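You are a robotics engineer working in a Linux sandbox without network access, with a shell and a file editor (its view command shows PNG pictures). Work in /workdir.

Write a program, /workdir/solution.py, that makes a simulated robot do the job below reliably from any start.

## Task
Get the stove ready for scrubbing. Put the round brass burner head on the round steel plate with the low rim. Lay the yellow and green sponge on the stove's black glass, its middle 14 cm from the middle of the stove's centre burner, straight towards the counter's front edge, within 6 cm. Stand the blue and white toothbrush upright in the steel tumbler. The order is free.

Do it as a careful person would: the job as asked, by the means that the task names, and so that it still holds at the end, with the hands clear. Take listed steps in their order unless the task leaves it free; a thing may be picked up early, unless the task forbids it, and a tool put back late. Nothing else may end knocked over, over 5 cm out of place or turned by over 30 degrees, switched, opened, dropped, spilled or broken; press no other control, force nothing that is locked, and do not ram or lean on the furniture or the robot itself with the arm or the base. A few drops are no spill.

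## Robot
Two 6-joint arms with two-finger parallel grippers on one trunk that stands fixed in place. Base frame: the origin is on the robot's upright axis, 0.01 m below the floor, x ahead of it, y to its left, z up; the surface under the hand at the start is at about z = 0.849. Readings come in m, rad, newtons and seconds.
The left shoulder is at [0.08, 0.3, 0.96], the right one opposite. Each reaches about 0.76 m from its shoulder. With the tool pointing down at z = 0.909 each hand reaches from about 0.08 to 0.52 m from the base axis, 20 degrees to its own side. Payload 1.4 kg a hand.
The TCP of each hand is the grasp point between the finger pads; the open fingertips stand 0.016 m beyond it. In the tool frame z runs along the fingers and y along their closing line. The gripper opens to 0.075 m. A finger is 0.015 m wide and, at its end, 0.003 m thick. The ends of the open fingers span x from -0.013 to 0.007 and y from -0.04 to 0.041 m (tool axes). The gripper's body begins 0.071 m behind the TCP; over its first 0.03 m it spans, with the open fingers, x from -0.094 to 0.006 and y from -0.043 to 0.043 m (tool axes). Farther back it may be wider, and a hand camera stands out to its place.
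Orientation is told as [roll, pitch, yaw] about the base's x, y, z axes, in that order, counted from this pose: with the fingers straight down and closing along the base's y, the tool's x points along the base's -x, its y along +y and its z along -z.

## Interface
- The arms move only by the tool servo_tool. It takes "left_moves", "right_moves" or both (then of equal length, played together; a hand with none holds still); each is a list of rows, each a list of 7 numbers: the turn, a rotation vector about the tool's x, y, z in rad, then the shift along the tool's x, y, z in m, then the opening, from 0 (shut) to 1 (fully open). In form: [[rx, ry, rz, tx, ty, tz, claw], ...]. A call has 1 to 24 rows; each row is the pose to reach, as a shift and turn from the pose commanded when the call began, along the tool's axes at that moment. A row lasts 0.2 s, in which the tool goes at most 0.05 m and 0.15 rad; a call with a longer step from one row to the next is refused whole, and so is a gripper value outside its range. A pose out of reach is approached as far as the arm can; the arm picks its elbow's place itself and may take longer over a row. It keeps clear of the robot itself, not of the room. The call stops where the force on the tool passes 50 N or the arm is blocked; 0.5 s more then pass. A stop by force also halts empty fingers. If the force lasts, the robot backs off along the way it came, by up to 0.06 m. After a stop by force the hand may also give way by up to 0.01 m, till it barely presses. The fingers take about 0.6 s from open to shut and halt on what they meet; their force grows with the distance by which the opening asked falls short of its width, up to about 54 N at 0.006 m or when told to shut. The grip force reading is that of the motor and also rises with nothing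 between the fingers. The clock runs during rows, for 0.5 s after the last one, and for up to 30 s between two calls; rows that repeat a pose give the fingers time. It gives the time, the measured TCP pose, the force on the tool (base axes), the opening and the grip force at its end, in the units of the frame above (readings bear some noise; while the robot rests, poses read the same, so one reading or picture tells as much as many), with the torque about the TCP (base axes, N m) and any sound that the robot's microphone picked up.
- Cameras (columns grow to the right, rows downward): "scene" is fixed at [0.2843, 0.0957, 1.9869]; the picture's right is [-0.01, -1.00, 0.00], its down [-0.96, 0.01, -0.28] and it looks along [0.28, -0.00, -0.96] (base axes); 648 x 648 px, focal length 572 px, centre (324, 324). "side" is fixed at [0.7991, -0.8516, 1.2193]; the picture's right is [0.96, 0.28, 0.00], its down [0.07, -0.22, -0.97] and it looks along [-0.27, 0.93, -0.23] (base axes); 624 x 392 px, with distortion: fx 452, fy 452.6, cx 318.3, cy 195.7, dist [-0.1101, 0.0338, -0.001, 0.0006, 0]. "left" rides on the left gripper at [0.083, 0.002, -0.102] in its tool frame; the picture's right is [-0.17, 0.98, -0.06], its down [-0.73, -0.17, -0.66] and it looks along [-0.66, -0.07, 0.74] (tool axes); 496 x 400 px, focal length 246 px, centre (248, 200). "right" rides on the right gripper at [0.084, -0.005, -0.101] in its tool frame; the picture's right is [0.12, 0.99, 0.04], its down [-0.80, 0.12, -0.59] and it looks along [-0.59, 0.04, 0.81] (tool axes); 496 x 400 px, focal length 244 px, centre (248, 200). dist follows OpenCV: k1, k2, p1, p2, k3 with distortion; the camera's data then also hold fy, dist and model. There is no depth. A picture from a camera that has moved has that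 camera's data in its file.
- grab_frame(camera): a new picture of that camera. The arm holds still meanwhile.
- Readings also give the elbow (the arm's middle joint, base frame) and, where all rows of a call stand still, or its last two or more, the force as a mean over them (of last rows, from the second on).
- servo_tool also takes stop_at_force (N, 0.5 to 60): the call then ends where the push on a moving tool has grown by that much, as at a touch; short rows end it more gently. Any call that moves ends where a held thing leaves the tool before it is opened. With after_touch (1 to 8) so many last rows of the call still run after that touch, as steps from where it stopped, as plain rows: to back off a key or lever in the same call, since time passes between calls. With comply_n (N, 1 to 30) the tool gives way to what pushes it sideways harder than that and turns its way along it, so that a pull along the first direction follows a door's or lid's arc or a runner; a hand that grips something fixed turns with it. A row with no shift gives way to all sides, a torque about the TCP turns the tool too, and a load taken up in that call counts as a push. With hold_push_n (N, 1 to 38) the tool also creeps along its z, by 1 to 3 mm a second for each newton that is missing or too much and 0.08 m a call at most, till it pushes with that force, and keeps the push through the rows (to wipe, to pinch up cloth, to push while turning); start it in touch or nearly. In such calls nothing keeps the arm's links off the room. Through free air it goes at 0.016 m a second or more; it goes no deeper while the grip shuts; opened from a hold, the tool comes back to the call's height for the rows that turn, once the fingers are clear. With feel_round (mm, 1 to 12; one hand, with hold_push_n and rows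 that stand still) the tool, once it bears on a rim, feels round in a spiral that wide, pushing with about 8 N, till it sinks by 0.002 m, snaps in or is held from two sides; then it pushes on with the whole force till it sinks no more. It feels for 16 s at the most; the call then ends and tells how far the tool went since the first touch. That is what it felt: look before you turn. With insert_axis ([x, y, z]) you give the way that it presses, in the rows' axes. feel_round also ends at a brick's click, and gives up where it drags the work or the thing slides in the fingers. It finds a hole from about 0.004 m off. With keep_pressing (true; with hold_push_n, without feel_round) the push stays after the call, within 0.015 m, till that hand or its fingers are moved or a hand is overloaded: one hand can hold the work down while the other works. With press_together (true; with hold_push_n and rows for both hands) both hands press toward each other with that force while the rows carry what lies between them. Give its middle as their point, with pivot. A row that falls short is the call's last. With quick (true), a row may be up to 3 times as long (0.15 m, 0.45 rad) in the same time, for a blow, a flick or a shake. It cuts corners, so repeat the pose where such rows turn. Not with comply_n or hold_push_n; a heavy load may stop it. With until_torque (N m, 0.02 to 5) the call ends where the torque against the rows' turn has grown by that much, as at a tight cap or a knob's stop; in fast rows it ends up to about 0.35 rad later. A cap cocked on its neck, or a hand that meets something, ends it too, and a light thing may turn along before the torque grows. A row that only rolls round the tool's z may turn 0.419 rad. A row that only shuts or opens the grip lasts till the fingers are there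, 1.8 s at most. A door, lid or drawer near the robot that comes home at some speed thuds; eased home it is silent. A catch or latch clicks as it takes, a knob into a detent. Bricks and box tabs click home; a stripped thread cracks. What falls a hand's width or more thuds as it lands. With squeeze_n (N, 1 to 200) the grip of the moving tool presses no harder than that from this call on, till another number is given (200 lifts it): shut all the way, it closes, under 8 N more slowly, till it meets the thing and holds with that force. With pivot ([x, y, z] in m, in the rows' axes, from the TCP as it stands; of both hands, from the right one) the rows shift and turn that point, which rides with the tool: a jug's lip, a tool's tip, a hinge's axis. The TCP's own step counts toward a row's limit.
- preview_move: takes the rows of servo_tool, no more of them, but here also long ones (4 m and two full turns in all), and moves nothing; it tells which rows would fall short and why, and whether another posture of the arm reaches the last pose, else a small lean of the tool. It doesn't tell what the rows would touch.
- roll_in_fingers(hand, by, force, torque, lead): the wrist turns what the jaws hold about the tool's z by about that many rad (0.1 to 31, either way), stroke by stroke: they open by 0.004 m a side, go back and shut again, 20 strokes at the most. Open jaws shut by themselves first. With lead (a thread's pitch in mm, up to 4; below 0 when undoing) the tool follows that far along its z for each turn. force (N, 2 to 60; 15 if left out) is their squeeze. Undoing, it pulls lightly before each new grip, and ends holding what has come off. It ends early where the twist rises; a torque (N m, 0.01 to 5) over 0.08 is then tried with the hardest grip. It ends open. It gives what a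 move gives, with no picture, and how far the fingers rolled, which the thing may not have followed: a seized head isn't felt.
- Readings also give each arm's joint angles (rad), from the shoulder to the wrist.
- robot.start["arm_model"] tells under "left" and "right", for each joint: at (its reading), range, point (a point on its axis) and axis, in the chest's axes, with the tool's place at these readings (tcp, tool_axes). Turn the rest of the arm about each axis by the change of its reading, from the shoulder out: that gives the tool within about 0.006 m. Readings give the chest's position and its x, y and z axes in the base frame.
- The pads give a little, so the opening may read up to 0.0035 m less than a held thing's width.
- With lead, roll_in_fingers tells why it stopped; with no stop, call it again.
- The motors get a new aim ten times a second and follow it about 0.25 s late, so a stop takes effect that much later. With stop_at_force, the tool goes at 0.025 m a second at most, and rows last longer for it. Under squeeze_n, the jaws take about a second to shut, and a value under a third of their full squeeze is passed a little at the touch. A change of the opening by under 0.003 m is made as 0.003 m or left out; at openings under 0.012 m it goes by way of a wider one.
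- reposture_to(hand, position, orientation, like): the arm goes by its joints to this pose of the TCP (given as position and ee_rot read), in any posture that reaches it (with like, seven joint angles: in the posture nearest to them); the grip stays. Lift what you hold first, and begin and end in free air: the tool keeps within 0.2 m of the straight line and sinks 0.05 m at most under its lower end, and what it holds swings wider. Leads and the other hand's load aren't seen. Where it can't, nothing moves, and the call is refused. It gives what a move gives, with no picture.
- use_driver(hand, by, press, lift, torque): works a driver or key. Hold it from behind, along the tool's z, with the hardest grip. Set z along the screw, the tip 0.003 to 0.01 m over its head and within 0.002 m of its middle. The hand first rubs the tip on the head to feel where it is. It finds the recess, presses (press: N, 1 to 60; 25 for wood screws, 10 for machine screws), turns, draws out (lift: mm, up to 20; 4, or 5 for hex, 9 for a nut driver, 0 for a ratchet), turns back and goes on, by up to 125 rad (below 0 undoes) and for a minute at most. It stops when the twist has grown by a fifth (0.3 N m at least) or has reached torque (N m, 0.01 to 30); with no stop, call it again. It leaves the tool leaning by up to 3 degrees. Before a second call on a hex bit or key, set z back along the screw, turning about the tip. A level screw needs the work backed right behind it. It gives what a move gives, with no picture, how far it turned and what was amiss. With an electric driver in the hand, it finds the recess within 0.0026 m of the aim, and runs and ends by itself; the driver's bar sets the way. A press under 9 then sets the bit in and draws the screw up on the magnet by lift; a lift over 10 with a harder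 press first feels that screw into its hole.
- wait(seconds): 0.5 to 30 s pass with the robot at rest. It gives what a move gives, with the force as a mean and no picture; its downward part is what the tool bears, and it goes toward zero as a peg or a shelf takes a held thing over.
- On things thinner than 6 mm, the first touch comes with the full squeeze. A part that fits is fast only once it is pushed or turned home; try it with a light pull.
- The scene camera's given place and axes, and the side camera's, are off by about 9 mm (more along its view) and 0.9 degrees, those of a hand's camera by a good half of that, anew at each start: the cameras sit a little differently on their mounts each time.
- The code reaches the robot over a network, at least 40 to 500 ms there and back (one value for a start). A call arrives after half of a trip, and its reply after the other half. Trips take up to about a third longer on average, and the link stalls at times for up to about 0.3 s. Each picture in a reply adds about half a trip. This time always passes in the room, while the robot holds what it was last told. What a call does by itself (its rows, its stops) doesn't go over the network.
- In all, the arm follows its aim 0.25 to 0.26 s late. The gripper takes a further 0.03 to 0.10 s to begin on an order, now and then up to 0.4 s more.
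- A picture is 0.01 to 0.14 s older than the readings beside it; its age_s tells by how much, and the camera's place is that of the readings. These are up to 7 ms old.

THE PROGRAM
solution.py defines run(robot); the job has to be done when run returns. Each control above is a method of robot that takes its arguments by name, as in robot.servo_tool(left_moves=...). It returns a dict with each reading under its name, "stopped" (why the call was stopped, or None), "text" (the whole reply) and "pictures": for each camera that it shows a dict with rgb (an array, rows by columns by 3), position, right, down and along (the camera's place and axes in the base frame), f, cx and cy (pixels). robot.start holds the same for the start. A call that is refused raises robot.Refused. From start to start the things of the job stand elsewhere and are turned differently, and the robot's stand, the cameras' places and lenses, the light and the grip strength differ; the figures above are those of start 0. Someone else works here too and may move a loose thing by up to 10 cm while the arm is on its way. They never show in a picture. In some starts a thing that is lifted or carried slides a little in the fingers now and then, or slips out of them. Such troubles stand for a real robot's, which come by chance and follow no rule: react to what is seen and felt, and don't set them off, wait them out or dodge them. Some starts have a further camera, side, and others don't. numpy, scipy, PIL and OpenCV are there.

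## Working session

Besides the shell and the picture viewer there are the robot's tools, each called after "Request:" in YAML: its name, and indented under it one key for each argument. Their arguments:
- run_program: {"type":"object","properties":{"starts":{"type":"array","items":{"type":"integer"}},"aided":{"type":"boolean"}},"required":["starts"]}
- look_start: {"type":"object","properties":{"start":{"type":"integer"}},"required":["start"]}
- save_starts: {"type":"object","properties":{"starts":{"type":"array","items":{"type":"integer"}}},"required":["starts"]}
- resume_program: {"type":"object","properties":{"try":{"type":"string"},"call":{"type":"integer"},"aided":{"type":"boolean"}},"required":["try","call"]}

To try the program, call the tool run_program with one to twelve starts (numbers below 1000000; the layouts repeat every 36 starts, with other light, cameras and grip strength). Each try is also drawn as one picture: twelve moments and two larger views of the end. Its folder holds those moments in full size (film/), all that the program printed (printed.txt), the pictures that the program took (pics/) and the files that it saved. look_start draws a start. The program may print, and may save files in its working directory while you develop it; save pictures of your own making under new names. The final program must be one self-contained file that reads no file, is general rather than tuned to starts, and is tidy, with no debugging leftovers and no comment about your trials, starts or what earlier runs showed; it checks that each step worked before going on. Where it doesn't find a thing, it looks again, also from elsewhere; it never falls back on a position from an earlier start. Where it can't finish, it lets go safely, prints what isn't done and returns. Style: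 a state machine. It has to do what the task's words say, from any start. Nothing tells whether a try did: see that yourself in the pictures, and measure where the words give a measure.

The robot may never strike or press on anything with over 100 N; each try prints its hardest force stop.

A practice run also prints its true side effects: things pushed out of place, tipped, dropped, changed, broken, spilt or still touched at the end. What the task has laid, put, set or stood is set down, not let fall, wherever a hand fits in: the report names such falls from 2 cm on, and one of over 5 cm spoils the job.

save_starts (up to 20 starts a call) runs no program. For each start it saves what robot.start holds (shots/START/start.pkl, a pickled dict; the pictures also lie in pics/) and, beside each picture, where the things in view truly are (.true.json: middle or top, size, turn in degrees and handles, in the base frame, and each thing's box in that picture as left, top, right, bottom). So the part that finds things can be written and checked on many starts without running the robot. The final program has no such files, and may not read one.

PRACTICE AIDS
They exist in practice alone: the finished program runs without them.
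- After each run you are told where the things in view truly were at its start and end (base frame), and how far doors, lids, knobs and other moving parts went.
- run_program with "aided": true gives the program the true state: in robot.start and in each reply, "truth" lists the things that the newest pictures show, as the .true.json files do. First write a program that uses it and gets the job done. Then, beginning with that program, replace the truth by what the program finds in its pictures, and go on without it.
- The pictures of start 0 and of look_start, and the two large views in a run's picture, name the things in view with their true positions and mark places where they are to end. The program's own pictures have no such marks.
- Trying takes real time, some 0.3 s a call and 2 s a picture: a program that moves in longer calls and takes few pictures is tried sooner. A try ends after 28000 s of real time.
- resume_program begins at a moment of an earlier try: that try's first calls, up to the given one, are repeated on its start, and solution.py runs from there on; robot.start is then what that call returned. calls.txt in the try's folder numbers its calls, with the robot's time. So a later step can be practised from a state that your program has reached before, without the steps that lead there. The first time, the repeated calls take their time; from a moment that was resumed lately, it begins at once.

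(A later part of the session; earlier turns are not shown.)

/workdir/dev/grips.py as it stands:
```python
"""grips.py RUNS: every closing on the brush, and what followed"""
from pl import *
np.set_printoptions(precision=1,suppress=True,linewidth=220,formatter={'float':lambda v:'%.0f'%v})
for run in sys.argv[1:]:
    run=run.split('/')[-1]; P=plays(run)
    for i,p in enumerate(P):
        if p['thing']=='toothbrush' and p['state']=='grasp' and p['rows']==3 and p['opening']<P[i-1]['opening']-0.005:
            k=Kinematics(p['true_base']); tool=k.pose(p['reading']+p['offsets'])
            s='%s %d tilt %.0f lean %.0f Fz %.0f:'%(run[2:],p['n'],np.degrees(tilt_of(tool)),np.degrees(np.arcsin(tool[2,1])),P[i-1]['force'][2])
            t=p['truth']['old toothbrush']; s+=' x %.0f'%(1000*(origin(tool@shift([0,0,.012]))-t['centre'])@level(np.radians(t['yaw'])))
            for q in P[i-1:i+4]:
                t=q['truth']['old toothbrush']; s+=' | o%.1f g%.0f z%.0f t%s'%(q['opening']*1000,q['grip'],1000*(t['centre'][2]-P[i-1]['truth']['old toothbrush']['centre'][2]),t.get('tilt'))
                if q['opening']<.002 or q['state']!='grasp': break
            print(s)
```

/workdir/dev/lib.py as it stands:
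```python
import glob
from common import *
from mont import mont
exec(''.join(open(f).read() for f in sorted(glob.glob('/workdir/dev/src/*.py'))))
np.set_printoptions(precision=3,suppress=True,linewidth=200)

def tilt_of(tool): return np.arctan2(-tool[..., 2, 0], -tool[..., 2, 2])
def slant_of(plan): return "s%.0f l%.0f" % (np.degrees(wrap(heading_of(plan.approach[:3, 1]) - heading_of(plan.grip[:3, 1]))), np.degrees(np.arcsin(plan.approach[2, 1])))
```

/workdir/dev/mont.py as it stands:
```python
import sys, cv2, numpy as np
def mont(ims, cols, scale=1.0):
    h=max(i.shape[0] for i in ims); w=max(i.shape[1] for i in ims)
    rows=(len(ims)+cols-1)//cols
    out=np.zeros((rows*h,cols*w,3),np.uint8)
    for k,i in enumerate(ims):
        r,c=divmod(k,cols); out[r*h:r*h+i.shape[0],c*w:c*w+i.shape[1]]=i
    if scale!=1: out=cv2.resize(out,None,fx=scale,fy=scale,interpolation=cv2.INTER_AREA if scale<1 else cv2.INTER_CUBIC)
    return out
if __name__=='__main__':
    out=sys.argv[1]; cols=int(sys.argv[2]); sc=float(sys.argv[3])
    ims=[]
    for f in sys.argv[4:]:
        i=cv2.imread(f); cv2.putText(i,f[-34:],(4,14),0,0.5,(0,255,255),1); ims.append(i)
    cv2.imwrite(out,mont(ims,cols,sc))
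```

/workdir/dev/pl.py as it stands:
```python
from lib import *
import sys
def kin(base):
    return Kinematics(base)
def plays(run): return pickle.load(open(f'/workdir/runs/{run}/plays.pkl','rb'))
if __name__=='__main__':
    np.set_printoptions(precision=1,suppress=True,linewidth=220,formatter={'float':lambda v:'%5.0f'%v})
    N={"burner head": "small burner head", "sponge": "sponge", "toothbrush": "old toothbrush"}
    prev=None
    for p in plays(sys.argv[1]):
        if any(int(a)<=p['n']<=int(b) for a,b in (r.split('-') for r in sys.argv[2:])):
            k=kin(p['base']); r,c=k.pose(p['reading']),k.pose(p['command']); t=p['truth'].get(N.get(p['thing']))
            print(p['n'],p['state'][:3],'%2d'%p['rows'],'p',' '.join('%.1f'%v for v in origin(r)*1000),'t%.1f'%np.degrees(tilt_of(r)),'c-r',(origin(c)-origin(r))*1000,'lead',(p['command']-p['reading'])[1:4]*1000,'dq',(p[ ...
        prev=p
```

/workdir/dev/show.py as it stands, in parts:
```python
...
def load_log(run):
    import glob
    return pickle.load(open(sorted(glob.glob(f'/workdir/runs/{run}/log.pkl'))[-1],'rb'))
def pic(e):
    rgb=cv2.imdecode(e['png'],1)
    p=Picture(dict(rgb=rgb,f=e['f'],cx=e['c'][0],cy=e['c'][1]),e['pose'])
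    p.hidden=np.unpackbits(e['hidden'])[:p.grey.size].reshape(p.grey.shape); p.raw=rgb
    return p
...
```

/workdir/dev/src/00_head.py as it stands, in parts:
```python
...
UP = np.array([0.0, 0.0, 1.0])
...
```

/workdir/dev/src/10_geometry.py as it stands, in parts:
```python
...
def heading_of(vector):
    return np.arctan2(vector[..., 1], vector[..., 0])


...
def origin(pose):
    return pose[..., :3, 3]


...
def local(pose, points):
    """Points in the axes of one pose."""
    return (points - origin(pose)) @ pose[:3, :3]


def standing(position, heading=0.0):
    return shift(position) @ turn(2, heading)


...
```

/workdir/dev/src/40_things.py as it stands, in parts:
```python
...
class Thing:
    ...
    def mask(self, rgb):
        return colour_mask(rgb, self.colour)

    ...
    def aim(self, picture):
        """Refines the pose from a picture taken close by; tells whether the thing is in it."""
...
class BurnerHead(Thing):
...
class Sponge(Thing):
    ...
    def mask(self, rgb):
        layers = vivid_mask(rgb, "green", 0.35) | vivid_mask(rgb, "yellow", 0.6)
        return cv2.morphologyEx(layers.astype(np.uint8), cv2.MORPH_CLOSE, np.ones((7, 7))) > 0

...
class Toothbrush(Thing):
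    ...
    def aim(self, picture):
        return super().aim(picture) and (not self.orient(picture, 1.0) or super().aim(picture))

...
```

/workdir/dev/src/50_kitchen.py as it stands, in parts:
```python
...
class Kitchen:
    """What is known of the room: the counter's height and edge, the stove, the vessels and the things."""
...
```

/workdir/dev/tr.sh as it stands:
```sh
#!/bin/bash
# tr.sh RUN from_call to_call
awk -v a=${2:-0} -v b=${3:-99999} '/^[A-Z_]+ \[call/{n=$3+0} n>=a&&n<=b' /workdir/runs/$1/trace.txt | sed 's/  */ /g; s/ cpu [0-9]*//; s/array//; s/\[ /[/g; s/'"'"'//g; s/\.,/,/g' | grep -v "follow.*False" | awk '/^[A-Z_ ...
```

Request:
run_program:
  starts: [25,27,29,28,22,23,30,31,32,33,34,35]
  aided: true

```text
start 25: the program ran to its end; ended at 625 s after 385 calls; force stops 0; side effects: none; picture: runs/019_start25/film.png
truly, at the start (base frame, m): small burner head middle [0.787, 0.287, 0.96], turned -82.0 degrees; steel plate middle [0.522, 0.053, 0.861], turned 24.0 degrees; sponge middle [0.597, 0.351, 0.864]; gas stove middle [0.94, 0.31, 0.905], turned -82.0 degrees; old toothbrush middle [0.494, -0.259, 0.856], turned 154.0 degrees; steel tumbler middle [0.539, -0.168, 0.894], turned -85.0 degrees; large burner knob middle [0.715, 0.342, 0.908], turned to 0.0 degrees (shut 0.0, open 170.0); small burner knob middle [0.724, 0.276, 0.908], turned to 0.0 degrees (shut 0.0, open 170.0); medium burner knob middle [0.733, 0.211, 0.908], turned to 0.0 degrees (shut 0.0, open 170.0); top stove unit pan drawer middle [0.659, 0.129, 0.728], slid to 0.0 (shut 0.0, open 0.475); pan support middle [0.744, -0.577, 0.874], turned -42.0 degrees
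truly, at the end (base frame, m): small burner head middle [0.486, 0.048, 0.864], turned -86.0 degrees; steel plate middle [0.522, 0.053, 0.861], turned 24.0 degrees; sponge middle [0.808, 0.31, 0.964]; gas stove middle [0.94, 0.31, 0.905], turned -82.0 degrees; old toothbrush middle [0.523, -0.109, 0.938], turned 122.0 degrees; steel tumbler middle [0.533, -0.129, 0.894], turned -62.0 degrees
truly, parts that move: large burner knob turns from 0 (shut) to 170 (open) degrees: 0 at the start, 0 to 0 on the way, 0 at the end; small burner knob turns from 0 (shut) to 170 (open) degrees: 0 at the start, 0 to 0 on the way, 0 at the end; medium burner knob turns from 0 (shut) to 170 (open) degrees: 0 at the start, 0 to 0 on the way, 0 at the end; top stove unit pan drawer slides from 0 (shut) to 475 (open) mm: 0 at the start, 0 to 0 on the way, 0 at the end; middle stove unit pan drawer slides from 0 (shut) to 475 (open) mm: 0 at the start, 0 to 0 on the way, 0 at the end
Setback: the tumbler is not where it was seen
Setback: the tumbler is not where it was seen
Setback: the tumbler is not where it was seen
Setback: the tumbler is not where it was seen
The toothbrush is NOT upright in the tumbler.
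RESULT head 36 z3 t0 | sponge 26 b166 z116 | brush 22 z90 t61 tumbler t0 | tries 4 1 9

start 27: the program ran to its end; ended at 280 s after 162 calls; force stops 0; side effects: none; picture: runs/019_start27/film.png
truly, at the start (base frame, m): small burner head middle [0.728, -0.01, 0.952], turned -97.0 degrees; steel plate middle [0.478, -0.207, 0.853], turned -106.0 degrees; sponge middle [0.43, 0.037, 0.856]; gas stove middle [0.882, -0.027, 0.897], turned -97.0 degrees; old toothbrush middle [0.355, -0.536, 0.848], turned -135.0 degrees; steel tumbler middle [0.496, -0.417, 0.886], turned -77.0 degrees; top stove unit pan drawer middle [0.601, -0.131, 0.72], slid to 0.0 (shut 0.0, open 0.475); medium burner knob middle [0.657, -0.07, 0.9], turned to 0.0 degrees (shut 0.0, open 170.0); large burner knob middle [0.673, 0.061, 0.9], turned to 0.0 degrees (shut 0.0, open 170.0); medium burner drip tray middle [0.774, -0.26, 0.938], turned -97.0 degrees; small burner knob middle [0.665, -0.005, 0.9], turned to 0.0 degrees (shut 0.0, open 170.0); right vessel cupboard door middle [0.454, 0.321, 0.455], turned to 0.0 degrees (shut 0.0, open 108.0); large burner drip tray middle [0.831, 0.221, 0.938], turned -97.0 degrees
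truly, at the end (base frame, m): small burner head middle [0.461, -0.211, 0.856], turned -100.0 degrees; steel plate middle [0.483, -0.207, 0.853], turned -105.0 degrees; sponge middle [0.744, -0.03, 0.956]; gas stove middle [0.882, -0.027, 0.897], turned -97.0 degrees; old toothbrush middle [0.517, -0.424, 0.939], turned -11.0 degrees; steel tumbler middle [0.496, -0.417, 0.886], turned -77.0 degrees
truly, parts that move: top stove unit pan drawer slides from 0 (shut) to 475 (open) mm: 0 at the start, 0 to 0 on the way, 0 at the end; medium burner knob turns from 0 (shut) to 170 (open) degrees: 0 at the start, 0 to 0 on the way, 0 at the end; large burner knob turns from 0 (shut) to 170 (open) degrees: 0 at the start, 0 to 0 on the way, 0 at the end; small burner knob turns from 0 (shut) to 170 (open) degrees: 0 at the start, 0 to 0 on the way, 0 at the end; right vessel cupboard door turns from 0 (shut) to 108 (open) degrees: 0 at the start, 0 to 0 on the way, 0 at the end; middle stove unit pan drawer slides from 0 (shut) to 475 (open) mm: 0 at the start, 0 to 0 on the way, 0 at the end
   ~moved small burner head [0.728, -0.01, 0.952] [0.731, -0.08, 0.952] call 44
RESULT head 22 z3 t0 | sponge 37 b172 z116 | brush 22 z99 t83 tumbler t0 | tries 6 1 1

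start 29: the program ran to its end; ended at 531 s after 307 calls; force stops 0; side effects: sponge tipped; picture: runs/019_start29/film.png
truly, at the start (base frame, m): small burner head middle [0.734, 0.021, 0.947], turned -94.0 degrees; steel plate middle [0.484, -0.164, 0.848], turned -169.0 degrees; sponge middle [0.601, 0.052, 0.851]; gas stove middle [0.889, 0.011, 0.892], turned -94.0 degrees; old toothbrush middle [0.404, -0.435, 0.843], turned -5.0 degrees; steel tumbler middle [0.573, -0.447, 0.881], turned 27.0 degrees; top stove unit pan drawer middle [0.612, -0.105, 0.715], slid to 0.0 (shut 0.0, open 0.475); large burner knob middle [0.676, 0.09, 0.894], turned to 0.0 degrees (shut 0.0, open 170.0); medium burner knob middle [0.666, -0.042, 0.894], turned to 0.0 degrees (shut 0.0, open 170.0); small burner knob middle [0.671, 0.024, 0.894], turned to 0.0 degrees (shut 0.0, open 170.0); medium burner drip tray middle [0.791, -0.227, 0.933], turned -94.0 degrees; large burner drip tray middle [0.827, 0.257, 0.933], turned -94.0 degrees; right vessel cupboard door middle [0.446, 0.34, 0.45], turned to 0.0 degrees (shut 0.0, open 108.0)
truly, at the end (base frame, m): small burner head middle [0.473, -0.142, 0.851], turned -121.0 degrees; steel plate middle [0.484, -0.164, 0.848], turned -169.0 degrees; sponge middle [0.752, -0.023, 0.967]; gas stove middle [0.889, 0.011, 0.892], turned -94.0 degrees; old toothbrush middle [0.594, -0.455, 0.925], turned -17.0 degrees; steel tumbler middle [0.573, -0.447, 0.881], turned 27.0 degrees
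truly, parts that move: top stove unit pan drawer slides from 0 (shut) to 475 (open) mm: 0 at the start, 0 to 0 on the way, 0 at the end; large burner knob turns from 0 (shut) to 170 (open) degrees: 0 at the start, 0 to 0 on the way, 0 at the end; medium burner knob turns from 0 (shut) to 170 (open) degrees: 0 at the start, 0 to 0 on the way, 0 at the end; small burner knob turns from 0 (shut) to 170 (open) degrees: 0 at the start, 0 to 0 on the way, 0 at the end; right vessel cupboard door turns from 0 (shut) to 108 (open) degrees: 0 at the start, 0 to 0 on the way, 0 at the end; middle stove unit pan drawer slides from 0 (shut) to 475 (open) mm: 0 at the start, 0 to 0 on the way, 0 at the end; lighter button slides from 0 (shut) to 16 (open) mm: -0 at the start, -0 to -0 on the way, -0 at the end
Setback: the tumbler is not where it was seen
Setback: the tumbler is not where it was seen
Setback: the tumbler is not where it was seen
The sponge is NOT on the glass before the centre burner.
The toothbrush is NOT upright in the tumbler.
RESULT head 25 z3 t0 | sponge 54 b174 z132 | brush 22 z90 t61 tumbler t0 | tries 4 3 9

start 28: the program ran to its end; ended at 286 s after 164 calls; force stops 0; side effects: none; picture: runs/019_start28/film.png
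truly, at the start (base frame, m): small burner head middle [0.643, 0.486, 0.95], turned -86.0 degrees; steel plate middle [0.454, 0.291, 0.851], turned 179.0 degrees; sponge middle [0.43, 0.512, 0.854]; gas stove middle [0.798, 0.498, 0.895], turned -86.0 degrees; old toothbrush middle [0.343, -0.059, 0.846], turned -84.0 degrees; steel tumbler middle [0.465, -0.024, 0.884], turned 83.0 degrees; pan support middle [0.673, -0.436, 0.864], turned -66.0 degrees; lighter button middle [0.652, -0.538, 0.849], slid to -0.0 (shut 0.0, open 0.016); large burner knob middle [0.576, 0.546, 0.898], turned to 0.0 degrees (shut 0.0, open 170.0); gas lighter middle [0.659, -0.633, 0.849], turned -86.0 degrees; small burner knob middle [0.58, 0.48, 0.898], turned to 0.0 degrees (shut 0.0, open 170.0); medium burner knob middle [0.584, 0.414, 0.898], turned to 0.0 degrees (shut 0.0, open 170.0)
truly, at the end (base frame, m): small burner head middle [0.455, 0.285, 0.854], turned -109.0 degrees; steel plate middle [0.454, 0.291, 0.851], turned 179.0 degrees; sponge middle [0.68, 0.484, 0.954]; gas stove middle [0.798, 0.498, 0.895], turned -86.0 degrees; old toothbrush middle [0.482, -0.01, 0.937], turned 41.0 degrees; steel tumbler middle [0.465, -0.024, 0.884], turned 83.0 degrees
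truly, parts that move: lighter button slides from 0 (shut) to 16 (open) mm: -0 at the start, -0 to -0 on the way, -0 at the end; large burner knob turns from 0 (shut) to 170 (open) degrees: 0 at the start, 0 to 0 on the way, 0 at the end; small burner knob turns from 0 (shut) to 170 (open) degrees: 0 at the start, 0 to 0 on the way, 0 at the end; medium burner knob turns from 0 (shut) to 170 (open) degrees: 0 at the start, 0 to 0 on the way, 0 at the end; top stove unit pan drawer slides from 0 (shut) to 475 (open) mm: 0 at the start, 0 to 0 on the way, 0 at the end
RESULT head 6 z3 t0 | sponge 14 b153 z116 | brush 22 z99 t83 tumbler t0 | tries 2 1 2

start 22: the program ran to its end; ended at 376 s after 184 calls; force stops 0; side effects: none; picture: runs/019_start22/film.png
truly, at the start (base frame, m): small burner head middle [0.723, 0.121, 0.948], turned -85.0 degrees; steel plate middle [0.509, -0.065, 0.849], turned -72.0 degrees; sponge middle [0.436, 0.167, 0.852]; gas stove middle [0.878, 0.136, 0.893], turned -85.0 degrees; old toothbrush middle [0.512, -0.399, 0.844], turned 13.0 degrees; steel tumbler middle [0.513, -0.323, 0.882], turned -172.0 degrees; large burner knob middle [0.655, 0.179, 0.896], turned to 0.0 degrees (shut 0.0, open 170.0); small burner knob middle [0.661, 0.113, 0.896], turned to 0.0 degrees (shut 0.0, open 170.0); medium burner knob middle [0.667, 0.048, 0.896], turned to 0.0 degrees (shut 0.0, open 170.0); large burner drip tray middle [0.776, 0.369, 0.934], turned -85.0 degrees; top stove unit pan drawer middle [0.637, -0.009, 0.716], slid to 0.0 (shut 0.0, open 0.475); right vessel cupboard door middle [0.406, 0.406, 0.451], turned to 0.0 degrees (shut 0.0, open 108.0)
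truly, at the end (base frame, m): small burner head middle [0.478, -0.073, 0.852], turned -74.0 degrees; steel plate middle [0.509, -0.065, 0.849], turned -72.0 degrees; sponge middle [0.756, 0.127, 0.952]; gas stove middle [0.878, 0.136, 0.893], turned -85.0 degrees; old toothbrush middle [0.512, -0.399, 0.844], turned 13.0 degrees; steel tumbler middle [0.453, -0.337, 0.882], turned -172.0 degrees
truly, parts that move: large burner knob turns from 0 (shut) to 170 (open) degrees: 0 at the start, 0 to 0 on the way, 0 at the end; small burner knob turns from 0 (shut) to 170 (open) degrees: 0 at the start, 0 to 0 on the way, 0 at the end; medium burner knob turns from 0 (shut) to 170 (open) degrees: 0 at the start, 0 to 0 on the way, 0 at the end; top stove unit pan drawer slides from 0 (shut) to 475 (open) mm: 0 at the start, 0 to 0 on the way, 0 at the end; right vessel cupboard door turns from 0 (shut) to 108 (open) degrees: 0 at the start, 0 to 0 on the way, 0 at the end; middle stove unit pan drawer slides from 0 (shut) to 475 (open) mm: 0 at the start, 0 to 0 on the way, 0 at the end
Setback: the tumbler is not where it was seen
Setback: the tumbler is not where it was seen
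Setback: the tumbler is not where it was seen
Setback: the tumbler is not where it was seen
The toothbrush is NOT upright in the tumbler.
RESULT head 32 z3 t0 | sponge 16 b156 z116 | brush 86 z8 t0 tumbler t0 | tries 2 1 9

start 23: the program ran to its end; ended at 255 s after 144 calls; force stops 0; side effects: none; picture: runs/019_start23/film.png
truly, at the start (base frame, m): small burner head middle [0.731, 0.207, 0.952], turned -83.0 degrees; steel plate middle [0.44, -0.001, 0.853], turned -99.0 degrees; sponge middle [0.492, 0.237, 0.857]; gas stove middle [0.885, 0.227, 0.897], turned -83.0 degrees; old toothbrush middle [0.366, -0.234, 0.849], turned 90.0 degrees; steel tumbler middle [0.492, -0.247, 0.887], turned 60.0 degrees; large burner knob middle [0.661, 0.263, 0.9], turned to 0.0 degrees (shut 0.0, open 170.0); small burner knob middle [0.669, 0.197, 0.9], turned to 0.0 degrees (shut 0.0, open 170.0); medium burner knob middle [0.677, 0.132, 0.9], turned to 0.0 degrees (shut 0.0, open 170.0); top stove unit pan drawer middle [0.564, 0.065, 0.721], slid to 0.0 (shut 0.0, open 0.475); large burner drip tray middle [0.776, 0.456, 0.939], turned -83.0 degrees
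truly, at the end (base frame, m): small burner head middle [0.794, 0.242, 0.952], turned -84.0 degrees; steel plate middle [0.44, -0.001, 0.853], turned -99.0 degrees; sponge middle [0.74, 0.222, 0.97]; gas stove middle [0.885, 0.227, 0.897], turned -83.0 degrees; old toothbrush middle [0.513, -0.244, 0.93], turned 11.0 degrees; steel tumbler middle [0.491, -0.247, 0.887], turned 60.0 degrees
truly, parts that move: large burner knob turns from 0 (shut) to 170 (open) degrees: 0 at the start, 0 to 0 on the way, 0 at the end; small burner knob turns from 0 (shut) to 170 (open) degrees: 0 at the start, 0 to 0 on the way, 0 at the end; medium burner knob turns from 0 (shut) to 170 (open) degrees: 0 at the start, 0 to 0 on the way, 0 at the end; top stove unit pan drawer slides from 0 (shut) to 475 (open) mm: 0 at the start, 0 to 0 on the way, 0 at the end; middle stove unit pan drawer slides from 0 (shut) to 475 (open) mm: 0 at the start, 0 to 0 on the way, 0 at the end
Setback: no grip brings the burner head to its place
Setback: no grip brings the burner head to its place
Setback: no grip brings the burner head to its place
Setback: no grip brings the burner head to its place
The burner head is NOT on the plate.
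RESULT head 429 z99 t0 | sponge 39 b179 z130 | brush 22 z90 t61 tumbler t0 | tries 11 1 2

start 30: the program ran to its end; ended at 259 s after 156 calls; force stops 0; side effects: none; picture: runs/019_start30/film.png
truly, at the start (base frame, m): small burner head middle [0.655, 0.377, 0.95], turned -92.0 degrees; steel plate middle [0.429, 0.178, 0.851], turned 97.0 degrees; sponge middle [0.46, 0.399, 0.854]; gas stove middle [0.81, 0.372, 0.895], turned -92.0 degrees; old toothbrush middle [0.347, -0.21, 0.846], turned -117.0 degrees; steel tumbler middle [0.5, -0.087, 0.884], turned 40.0 degrees; pan support middle [0.593, -0.458, 0.864], turned -63.0 degrees; lighter button middle [0.558, -0.643, 0.849], slid to -0.0 (shut 0.0, open 0.016); large burner knob middle [0.594, 0.443, 0.898], turned to 0.0 degrees (shut 0.0, open 170.0); pan support middle [0.796, -0.159, 0.864], turned -84.0 degrees; small burner knob middle [0.592, 0.377, 0.898], turned to 0.0 degrees (shut 0.0, open 170.0); pan support middle [0.804, -0.433, 0.864], turned -100.0 degrees; gas lighter middle [0.554, -0.739, 0.849], turned -92.0 degrees
truly, at the end (base frame, m): small burner head middle [0.412, 0.177, 0.854], turned -121.0 degrees; steel plate middle [0.429, 0.178, 0.851], turned 97.0 degrees; sponge middle [0.693, 0.373, 0.954]; gas stove middle [0.81, 0.372, 0.895], turned -92.0 degrees; old toothbrush middle [0.519, -0.076, 0.928], turned 29.0 degrees; steel tumbler middle [0.5, -0.086, 0.884], turned 40.0 degrees
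truly, parts that move: lighter button slides from 0 (shut) to 16 (open) mm: -0 at the start, -0 to -0 on the way, -0 at the end; large burner knob turns from 0 (shut) to 170 (open) degrees: 0 at the start, 0 to 0 on the way, 0 at the end; small burner knob turns from 0 (shut) to 170 (open) degrees: 0 at the start, 0 to 0 on the way, 0 at the end; medium burner knob turns from 0 (shut) to 170 (open) degrees: 0 at the start, 0 to 0 on the way, 0 at the end; top stove unit pan drawer slides from 0 (shut) to 475 (open) mm: 0 at the start, 0 to 0 on the way, 0 at the end
RESULT head 17 z3 t0 | sponge 11 b151 z116 | brush 21 z90 t62 tumbler t0 | tries 2 1 2

start 31: the program ran to its end; ended at 266 s after 164 calls; force stops 0; side effects: none; picture: runs/019_start31/film.png
truly, at the start (base frame, m): small burner head middle [0.711, 0.172, 0.946], turned -86.0 degrees; steel plate middle [0.484, -0.061, 0.847], turned -4.0 degrees; sponge middle [0.454, 0.16, 0.851]; gas stove middle [0.866, 0.185, 0.891], turned -86.0 degrees; old toothbrush middle [0.43, -0.284, 0.843], turned -60.0 degrees; steel tumbler middle [0.603, -0.262, 0.88], turned -74.0 degrees; large burner knob middle [0.643, 0.231, 0.894], turned to 0.0 degrees (shut 0.0, open 170.0); small burner knob middle [0.648, 0.165, 0.894], turned to 0.0 degrees (shut 0.0, open 170.0); medium burner knob middle [0.653, 0.099, 0.894], turned to 0.0 degrees (shut 0.0, open 170.0); top stove unit pan drawer middle [0.61, 0.028, 0.715], slid to 0.0 (shut 0.0, open 0.475); large burner drip tray middle [0.767, 0.419, 0.933], turned -86.0 degrees
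truly, at the end (base frame, m): small burner head middle [0.462, -0.048, 0.85], turned -115.0 degrees; steel plate middle [0.485, -0.061, 0.847], turned -4.0 degrees; sponge middle [0.755, 0.173, 0.951]; gas stove middle [0.866, 0.185, 0.891], turned -86.0 degrees; old toothbrush middle [0.626, -0.261, 0.933], turned 16.0 degrees; steel tumbler middle [0.603, -0.262, 0.88], turned -74.0 degrees
truly, parts that move: large burner knob turns from 0 (shut) to 170 (open) degrees: 0 at the start, 0 to 0 on the way, 0 at the end; small burner knob turns from 0 (shut) to 170 (open) degrees: 0 at the start, 0 to 0 on the way, 0 at the end; medium burner knob turns from 0 (shut) to 170 (open) degrees: 0 at the start, 0 to 0 on the way, 0 at the end; top stove unit pan drawer slides from 0 (shut) to 475 (open) mm: 0 at the start, 0 to 0 on the way, 0 at the end; middle stove unit pan drawer slides from 0 (shut) to 475 (open) mm: 0 at the start, 0 to 0 on the way, 0 at the end
RESULT head 26 z3 t0 | sponge 8 b146 z117 | brush 23 z99 t82 tumbler t0 | tries 2 1 2

start 32: the program ran to its end; ended at 264 s after 165 calls; force stops 0; side effects: none; picture: runs/019_start32/film.png
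truly, at the start (base frame, m): small burner head middle [0.693, 0.289, 0.959], turned -84.0 degrees; steel plate middle [0.454, 0.05, 0.86], turned 101.0 degrees; sponge middle [0.54, 0.316, 0.863]; gas stove middle [0.847, 0.306, 0.904], turned -84.0 degrees; old toothbrush middle [0.447, -0.317, 0.855], turned 95.0 degrees; steel tumbler middle [0.533, -0.298, 0.893], turned -147.0 degrees; large burner knob middle [0.624, 0.346, 0.907], turned to 0.0 degrees (shut 0.0, open 170.0); small burner knob middle [0.63, 0.28, 0.907], turned to 0.0 degrees (shut 0.0, open 170.0); medium burner knob middle [0.637, 0.214, 0.907], turned to 0.0 degrees (shut 0.0, open 170.0); top stove unit pan drawer middle [0.596, 0.143, 0.727], slid to 0.0 (shut 0.0, open 0.475); large burner drip tray middle [0.743, 0.537, 0.945], turned -84.0 degrees
truly, at the end (base frame, m): small burner head middle [0.443, 0.057, 0.863], turned -110.0 degrees; steel plate middle [0.454, 0.05, 0.86], turned 101.0 degrees; sponge middle [0.732, 0.292, 0.963]; gas stove middle [0.847, 0.306, 0.904], turned -84.0 degrees; old toothbrush middle [0.555, -0.295, 0.936], turned 7.0 degrees; steel tumbler middle [0.533, -0.298, 0.893], turned -147.0 degrees
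truly, parts that move: large burner knob turns from 0 (shut) to 170 (open) degrees: 0 at the start, 0 to 0 on the way, 0 at the end; small burner knob turns from 0 (shut) to 170 (open) degrees: 0 at the start, 0 to 0 on the way, 0 at the end; medium burner knob turns from 0 (shut) to 170 (open) degrees: 0 at the start, 0 to 0 on the way, 0 at the end; top stove unit pan drawer slides from 0 (shut) to 475 (open) mm: 0 at the start, 0 to 0 on the way, 0 at the end; middle stove unit pan drawer slides from 0 (shut) to 475 (open) mm: 0 at the start, 0 to 0 on the way, 0 at the end
RESULT head 13 z3 t0 | sponge 10 b150 z116 | brush 22 z89 t61 tumbler t0 | tries 3 1 2

start 33: the program ran to its end; ended at 247 s after 163 calls; force stops 0; side effects: none; picture: runs/019_start33/film.png
truly, at the start (base frame, m): small burner head middle [0.778, 0.193, 0.942], turned -108.0 degrees; steel plate middle [0.475, 0.045, 0.843], turned 94.0 degrees; sponge middle [0.549, 0.254, 0.846]; gas stove middle [0.926, 0.145, 0.887], turned -108.0 degrees; old toothbrush middle [0.364, -0.265, 0.838], turned -85.0 degrees; steel tumbler middle [0.535, -0.19, 0.876], turned 147.0 degrees; small burner knob middle [0.717, 0.21, 0.89], turned to 0.0 degrees (shut 0.0, open 170.0); medium burner knob middle [0.697, 0.148, 0.89], turned to 0.0 degrees (shut 0.0, open 170.0); large burner knob middle [0.738, 0.273, 0.89], turned to 0.0 degrees (shut 0.0, open 170.0); top stove unit pan drawer middle [0.595, 0.051, 0.71], slid to 0.0 (shut 0.0, open 0.475); pan support middle [0.613, -0.614, 0.856], turned -62.0 degrees; pan support middle [0.832, -0.365, 0.856], turned -87.0 degrees; medium burner drip tray middle [0.774, -0.062, 0.928], turned -108.0 degrees
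truly, at the end (base frame, m): small burner head middle [0.444, 0.042, 0.846], turned -125.0 degrees; steel plate middle [0.475, 0.045, 0.843], turned 94.0 degrees; sponge middle [0.791, 0.155, 0.946]; gas stove middle [0.926, 0.145, 0.887], turned -108.0 degrees; old toothbrush middle [0.556, -0.184, 0.92], turned 15.0 degrees; steel tumbler middle [0.535, -0.19, 0.876], turned 147.0 degrees
truly, parts that move: small burner knob turns from 0 (shut) to 170 (open) degrees: 0 at the start, 0 to 0 on the way, 0 at the end; medium burner knob turns from 0 (shut) to 170 (open) degrees: 0 at the start, 0 to 0 on the way, 0 at the end; large burner knob turns from 0 (shut) to 170 (open) degrees: 0 at the start, 0 to 0 on the way, 0 at the end; top stove unit pan drawer slides from 0 (shut) to 475 (open) mm: 0 at the start, 0 to 0 on the way, 0 at the end; lighter button slides from 0 (shut) to 16 (open) mm: -0 at the start, -0 to -0 on the way, -0 at the end
RESULT head 31 z3 t0 | sponge 29 b169 z116 | brush 22 z90 t61 tumbler t0 | tries 2 1 2

start 34: the program ran to its end; ended at 363 s after 215 calls; force stops 0; side effects: none; picture: runs/019_start34/film.png
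truly, at the start (base frame, m): small burner head middle [0.631, -0.226, 0.947], turned -93.0 degrees; steel plate middle [0.362, -0.442, 0.848], turned 154.0 degrees; sponge middle [0.44, -0.243, 0.851]; gas stove middle [0.786, -0.234, 0.892], turned -93.0 degrees; old toothbrush middle [0.349, -0.785, 0.843], turned 107.0 degrees; steel tumbler middle [0.459, -0.692, 0.881], turned 111.0 degrees; medium burner knob middle [0.565, -0.291, 0.895], turned to 0.0 degrees (shut 0.0, open 170.0); small burner knob middle [0.568, -0.225, 0.895], turned to 0.0 degrees (shut 0.0, open 170.0); top stove unit pan drawer middle [0.512, -0.355, 0.715], slid to 0.0 (shut 0.0, open 0.475); large burner knob middle [0.571, -0.159, 0.895], turned to 0.0 degrees (shut 0.0, open 170.0); basin of soapy water middle [0.687, 0.452, 0.877], turned -93.0 degrees; medium burner drip tray middle [0.693, -0.473, 0.933], turned -93.0 degrees; large burner drip tray middle [0.719, 0.011, 0.933], turned -93.0 degrees
truly, at the end (base frame, m): small burner head middle [0.37, -0.444, 0.851], turned -120.0 degrees; steel plate middle [0.362, -0.442, 0.848], turned 154.0 degrees; sponge middle [0.669, -0.228, 0.951]; gas stove middle [0.786, -0.234, 0.892], turned -93.0 degrees; old toothbrush middle [0.478, -0.711, 0.934], turned -55.0 degrees; steel tumbler middle [0.462, -0.694, 0.881], turned 112.0 degrees
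truly, parts that move: medium burner knob turns from 0 (shut) to 170 (open) degrees: 0 at the start, 0 to 0 on the way, 0 at the end; small burner knob turns from 0 (shut) to 170 (open) degrees: 0 at the start, 0 to 0 on the way, 0 at the end; top stove unit pan drawer slides from 0 (shut) to 475 (open) mm: 0 at the start, 0 to 0 on the way, 0 at the end; large burner knob turns from 0 (shut) to 170 (open) degrees: 0 at the start, 0 to 0 on the way, 0 at the end; middle stove unit pan drawer slides from 0 (shut) to 475 (open) mm: 0 at the start, 0 to 0 on the way, 0 at the end
   ~moved small burner head [0.631, -0.226, 0.947] [0.634, -0.284, 0.947] call 30
Setback: the right arm stopped short (stopped in row 6 (right hand): the held thing left the tool; the command
RESULT head 8 z3 t0 | sponge 11 b151 z116 | brush 23 z99 t84 tumbler t0 | tries 4 2 4

start 35: the program ran to its end; ended at 323 s after 179 calls; force stops 0; side effects: none; picture: runs/019_start35/film.png
truly, at the start (base frame, m): small burner head middle [0.698, 0.006, 0.952], turned -96.0 degrees; steel plate middle [0.455, -0.171, 0.853], turned -17.0 degrees; sponge middle [0.491, 0.078, 0.856]; gas stove middle [0.853, -0.009, 0.897], turned -96.0 degrees; old toothbrush middle [0.355, -0.497, 0.848], turned -33.0 degrees; steel tumbler middle [0.485, -0.384, 0.886], turned 124.0 degrees; large burner knob middle [0.642, 0.076, 0.9], turned to 0.0 degrees (shut 0.0, open 170.0); top stove unit pan drawer middle [0.56, -0.107, 0.72], slid to 0.0 (shut 0.0, open 0.475); small burner knob middle [0.635, 0.011, 0.9], turned to 0.0 degrees (shut 0.0, open 170.0); medium burner knob middle [0.628, -0.055, 0.9], turned to 0.0 degrees (shut 0.0, open 170.0); large burner drip tray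 middle [0.798, 0.239, 0.938], turned -96.0 degrees; right vessel cupboard door middle [0.392, 0.337, 0.455], turned to 0.0 degrees (shut 0.0, open 108.0)
truly, at the end (base frame, m): small burner head middle [0.449, -0.149, 0.856], turned -110.0 degrees; steel plate middle [0.455, -0.172, 0.853], turned -17.0 degrees; sponge middle [0.732, 0.0, 0.956]; gas stove middle [0.853, -0.009, 0.897], turned -96.0 degrees; old toothbrush middle [0.508, -0.387, 0.939], turned -2.0 degrees; steel tumbler middle [0.485, -0.384, 0.886], turned 124.0 degrees
truly, parts that move: large burner knob turns from 0 (shut) to 170 (open) degrees: 0 at the start, 0 to 0 on the way, 0 at the end; top stove unit pan drawer slides from 0 (shut) to 475 (open) mm: 0 at the start, 0 to 0 on the way, 0 at the end; small burner knob turns from 0 (shut) to 170 (open) degrees: 0 at the start, 0 to 0 on the way, 0 at the end; medium burner knob turns from 0 (shut) to 170 (open) degrees: 0 at the start, 0 to 0 on the way, 0 at the end; right vessel cupboard door turns from 0 (shut) to 108 (open) degrees: 0 at the start, 0 to 0 on the way, 0 at the end; middle stove unit pan drawer slides from 0 (shut) to 475 (open) mm: 0 at the start, 0 to 0 on the way, 0 at the end
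RESULT head 24 z3 t0 | sponge 15 b155 z116 | brush 23 z99 t82 tumbler t0 | tries 4 1 2
```

```bash
cd /workdir/dev && for r in 25 29; do echo == $r; grep -n "SET_DOWN\|Setback\|sight\|^SEARCH" ../runs/019_start$r/trace.txt | cut -c1-110 | head -16 | tr '\n' ';' | sed 's/  */ /g'; echo; done; echo == 22; W=150 ./tr.sh 019_start22 120 160 | cut -c1-300; echo == 23;  W=170 ./tr.sh 019_start23 8 45 | cut -c1-330 | head -9
```

```text
== 25
47:SET_DOWN [call 69 t 94 cpu 19];70:SET_DOWN [call 99 t 139 cpu 25];84: sight True [-0.2 -2.7] ['0.86', '0.29'];101:SET_DOWN [call 156 t 225 cpu 37];104:Setback: the right arm stopped short (stopped in row 1 (right hand): the held thing left the tool; the com;108:SEARCH [call 176 t 248 cpu 41];114: sight False [-45.4 219.1] ['0.36', '0.28'];115: sight False [-45.4 219.1] ['0.28', '0.28'];116:Setback: the tumbler is not where it was seen;120:SEARCH [call 187 t 270 cpu 46];128: sight False [-37.4 177.1] ['0.41', '0.29'];129: sight False [-37.4 177.1] ['0.29', '0.27'];130:Setback: the tumbler is not where it was seen;134:SEARCH [call 198 t 292 cpu 51];140: sight False [-39.4 179.1] ['0.40', '0.30'];141: sight False [-39.4 179.1] ['0.29', '0.28'];
== 29
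47:SET_DOWN [call 68 t 99 cpu 19];83:SET_DOWN [call 130 t 200 cpu 36];89:SEARCH [call 146 t 223 cpu 39];116: sight True [-2. -2.5] ['0.87', '0.52'];133:SET_DOWN [call 222 t 343 cpu 52];142: sight False [-94.8 308.7] ['0.32', '0.28'];143: sight False [-94.8 308.7] ['0.29', '0.28'];144:Setback: the tumbler is not where it was seen;151: sight False [-94.8 308.7] ['0.31', '0.31'];152: sight False [-94.8 308.7] ['0.29', '0.28'];153:Setback: the tumbler is not where it was seen;160: sight False [-94.8 308.7] ['0.29', '0.27'];161: sight False [-94.8 308.7] ['0.29', '0.29'];162:Setback: the tumbler is not where it was seen;169: sight False [-94.8 308.7] ['0.32', '0.28'];170: sight False [-94.8 308.7] ['0.28', '0.28'];
== 22

CHOOS 120: plan toothbrush (cost 3.25, right, tilt 10, x 0.013, q, ([-11, 52, 58, 61, -4, -25.]), skew 0 lean 0, stop, array([489.6, -411.7, 850.4]));
APPRO 120: sight False [33.9 255.2] [0.32, 0.29]; sight False [33.9 255.2] [0.34, 0.30];Setback: the tumbler is not where it was seen;
RECOV 125:
SURVE 126: found plate [0.2 -4.6] tumbler [33.9 255.2] | burner DONE err [-0.5 -3.8 -3.4] | sponge DONE err [1.7 -6.4 -1.9] | toothb err [0.5 -2.3 -1.9] yaw 2;
CHOOS 128: plan toothbrush (cost 3.25, right, tilt 10, x 0.013, q, ([-11, 52, 58, 61, -4, -25.]), skew 0 lean 0, stop, array([489.6, -411.7, 850.4]));
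APPRO 128: sight False [33.9 255.2] [0.30, 0.30]; sight False [33.9 255.2] [0.34, 0.30];Setback: the tumbler is not where it was seen;
RECOV 133:
SURVE 134: found plate [0.2 -4.6] tumbler [33.9 255.2] | burner DONE err [0.5 -3.8 -3.4] | sponge DONE err [1.7 -6.3 -1.9] | toothb err [0.5 -2.3 -1.9] yaw 2;
CHOOS 136: plan toothbrush (cost 3.25, right, tilt 10, x 0.013, q, ([-11, 52, 58, 61, -4, -25.]), skew 0 lean 0, stop, array([489.6, -411.7, 850.4]));
APPRO 136: sight False [33.9 255.2] [0.30, 0.29]; sight False [33.9 255.2] [0.35, 0.29];Setback: the tumbler is not where it was seen;
RECOV 141:
SURVE 142: found plate [0.2 -4.6] tumbler [33.9 255.2] | burner DONE err [-0.5 -3.8 -3.4] | sponge DONE err [1.7 -6.4 -1.9] | toothb err [0.5 -2.3 -1.9] yaw 2;
CHOOS 144: plan toothbrush (cost 3.25, right, tilt 10, x 0.013, q, ([-11, 52, 58, 61, -4, -25.]), skew 0 lean 0, stop, array([489.6, -411.7, 850.4]));
APPRO 144: sight False [33.9 255.2] [0.30, 0.29]; sight False [33.9 255.2] [0.35, 0.30];Setback: the tumbler is not where it was seen;
RECOV 149:
SURVE 150: found plate [0.2 -4.6] tumbler [33.9 255.2] | burner DONE err [-0.5 -3.8 -3.4] | sponge DONE err [1.8 -6.4 -1.9] | toothb err [0.5 -2.3 -1.9] yaw 2;
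CHOOS 152: plan toothbrush (cost 3.25, right, tilt 10, x 0.013, q, ([-11, 52, 58, 61, -4, -25.]), skew 0 lean 0, stop, array([489.6, -411.7, 850.4]));
APPRO 152: sight False [33.9 255.2] [0.30, 0.29]; sight False [33.9 255.2] [0.35, 0.28];Setback: the tumbler is not where it was seen;
RECOV 157:
SURVE 158: found plate [0.2 -4.6] tumbler [33.9 255.2] | burner DONE err [-0.5 -3.8 -3.4] | sponge DONE err [1.7 -6.4 -1.9] | toothb err [0.5 -2.3 -1.9] yaw 2;
CHOOS 160: plan toothbrush (cost 3.25, right, tilt 10, x 0.013, q, ([-11, 52, 58, 61, -4, -25.]), skew 0 lean 0, stop, array([489.6, -411.7, 850.4]));
APPRO 160: sight False [33.9 255.2] [0.30, 0.29]; sight False [33.9 255.2] [0.33, 0.30];Setback: the tumbler is not where it was seen;
== 23

CHOOS 8: plan burner head (cost 1.52, left, tilt 57, x -0.005, q, ([-7, 58, 42, 24, 0, 0.]), skew 0 lean 0, stop, None); matches 21 of 7 pictures; calib left [0. -0.6 0.8 0.8 1.6 0.8] mount [-7.2 0.6 1.2] counter 0.8365 [0.84, 0.954] ties 79 stove [-7.9 -5.8] goal [771.1 217.1 936.5] edge 3.2;
SURVE 26: found plate [-2. 0.8] tumbler [-3.1 1.1] | burner err [-2.8 -4.3 -3.5] | sponge err [-0.9 -1.8 -4. ] | toothb err [-2.3 2.1 -4. ] yaw 0;
CHOOS 28: plan burner head (cost 1.53, left, tilt 57, x -0.005, q, ([-9, 54, 48, 21, 0, 0.]), skew 0 lean 0, stop, None);
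APPRO 28: aim True misfit 0.34 scale 0.993 err [18.3 -7. -6.1]; anchor [-16.9 2.1 2.1];
CHOOS 34: plan burner head (cost 2.01, left, tilt 60, x -0.005, q, ([-9, 60, 41, 19, 0, -0.]), skew 0 lean 0, stop, None);
APPRO 34: ~moved small burner head [0.731, 0.207, 0.952] [0.789, 0.24, 0.952] call 36; ~moved small burner head [0.789, 0.24, 0.952] [0.793, 0.242, 0.952] call 37; aim True misfit 0.47 scale 0.983 err [31.4 -0.8 -10.1]; anchor [-16.9 2.1 2.1];
CHOOS 38: plan burner head None;Setback: no grip brings the burner head to its place;
RECOV 38:
```

```bash
cd /workdir/dev && cat fitshow.py; python3 show.py 019_start23 list | cut -c150-420; python3 fitshow.py 019_start23:31,019_start23:36,019_start25:30 3 1
```

```text
"""fitshow.py run:n,... cols scale"""
from show import *
ims=[]; cache={}
for a in sys.argv[1].split(','):
    run,n=a.split(':'); 
    if run not in cache: cache={run:load_log(run)}
    e=next(e for e in cache[run] if e['n']>=int(n)); p=pic(e); im=draw(e,False)
    if e['cam']!='scene' and e['believed'] is not None and e['grip'] is None:
        t=C[e['thing']](Kitchen([])); t.pose=e['believed']; t.evidence=9; ok=t.aim(p)
        m=t.mask(p.rgb); cs,_=cv2.findContours(m.astype(np.uint8),cv2.RETR_LIST,cv2.CHAIN_APPROX_NONE); cv2.drawContours(im,cs,-1,(255,0,0),1)
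        cv2.polylines(im,[cv2.convexHull(p.project(carry(t.pose,t.model)).astype(np.int32))],True,(255,0,255) if ok else (0,255,255),1)
    if e['cam']=='scene':
        c=np.array(e['truth'][sys.argv[4] if len(sys.argv)>4 else 'steel tumbler']['centre']); u,v=p.project(c).astype(int); im=cv2.resize(cv2.getRectSubPix(p.raw,(124,100),(float(u),float(v))),(496,400),interpolation=cv2.INTER_CUBIC)
    ims.append(cv2.resize(im[...,::-1],(496,400)))
cv2.imwrite('m1.png',mont(ims,int(sys.argv[2]),float(sys.argv[3])))
', 'l'), (22, 'choos', 'l'), (24, 'choos', 'l'), (26, 'choos', 'l'), (28, 'surve', 's'), (32, 'appro', 'l'), (33, 'appro', 's'), (34, 'appro', 's'), (37, 'appro', 'l'), (38, 'appro', 's'), (42, 'surve', 's'), (44, 'surve', 's'), (45, 'surve', 's'), (46, 'surve', 's'), (4
```

View /workdir/dev/m1.png

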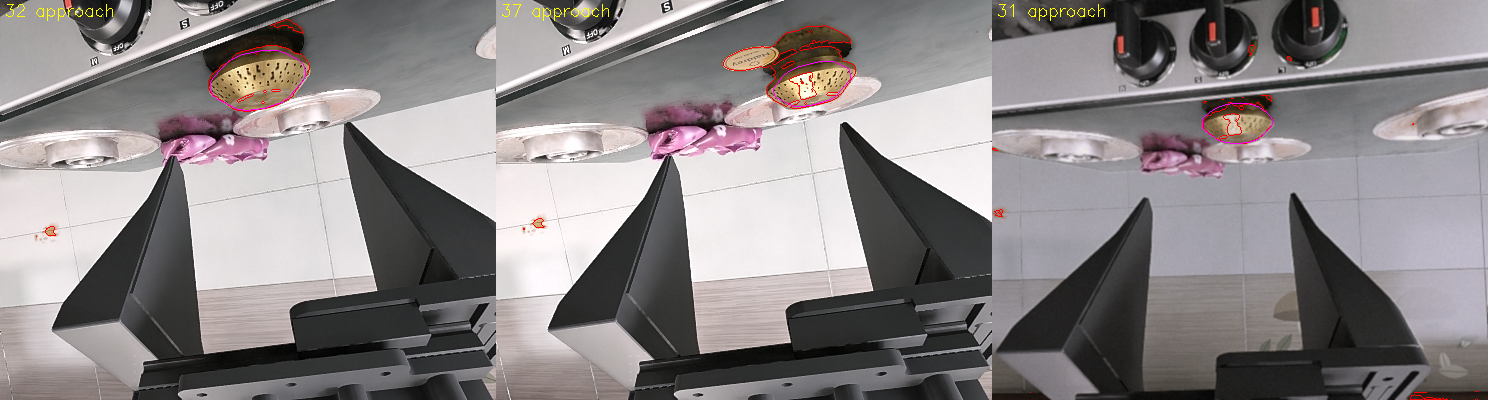

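```bash
cd /workdir/dev && cat > a.py <<'E'
from show import *
np.set_printoptions(formatter={'float':lambda v:'%.0f'%v})
E=[]
for run in sorted(glob.glob('../runs/019_*')+glob.glob('../runs/016_*')):
    L=[e for e in load_log(run[8:]) if e['cam']!='scene' and e['thing']=='burner head' and e['believed'] is not None and e['grip'] is None]
    for st in('approach','align'):
        es=[e for e in L if e['state']==st]
        if es: e=es[-1]; p=pic(e); E.append((st,run[8:],e,p,BurnerHead(Kitchen([])).mask(p.rgb)))
print(sorted({e[2]['truth']['small burner head']['size'][0] for e in E}))
for sp in([.06,.06,.004,.6,.02],[.06,.06,.012,.6,.02],[.06,.06,.02,.6,.01]):
    for st in('approach','align'):
        X=[]
        for s,run,e,p,m in E:
            if s!=st: continue
            t=BurnerHead(Kitchen([])); t.pose=e['believed'].copy(); t.spreads=lambda p:sp; t.mask=lambda r:m; t.aim(p); c=np.array(e['truth']['small burner head']['centre'])-UP*.012
            X.append(1000*local(standing(c,heading_of(c-origin(p.pose))),origin(t.pose)))
        X=np.array(X); print(sp[2],st,'range',X[:,0],'sd %.1f'%X[:,0].std(),'z',X[:,2] if sp[2]>.015 else X[:,2].std())
E
python3 a.py; python3 grips.py ../runs/019_* 2>&1 | grep -i "head\|burn" | cut -c1-200 | head -14
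```

```text
[0.069]
0.004 approach range [15 3 -2 5 6 10 9 6 15 6 17 31 -3 -14 -0 -11 7 14 15 8 8 -7] sd 9.8 z 3.069855773297085
0.004 align range [-3 -2 5 5 15 5 14 3 8 3 -5 -1 -1 6 -13 2 16 6 3 -1 5] sd 6.6 z 2.7247626345081177
0.012 approach range [15 -5 -2 5 6 9 9 6 16 7 18 36 6 6 11 -10 20 14 15 9 8 -5] sd 9.4 z 3.66762764978941
0.012 align range [-3 -2 5 5 15 18 14 16 8 3 -5 -1 -1 6 -13 2 16 6 3 -1 5] sd 7.7 z 2.8363664073682995
0.02 approach range [15 -5 -2 5 6 9 9 6 16 7 18 37 7 6 11 -10 20 15 15 26 8 -4] sd 10.3 z [-7 3 1 -4 -1 -2 -4 -0 -6 -5 -9 -12 -9 -6 -5 3 -8 -5 -4 -10 -5 -3]
0.02 align range [-3 -2 5 5 15 18 14 16 8 3 -5 -1 -1 6 -13 2 16 6 3 -1 5] sd 7.7 z [3 2 8 -3 2 4 -0 4 -2 -3 -0 -0 3 -2 6 -1 -1 -1 2 -2 -0]
```

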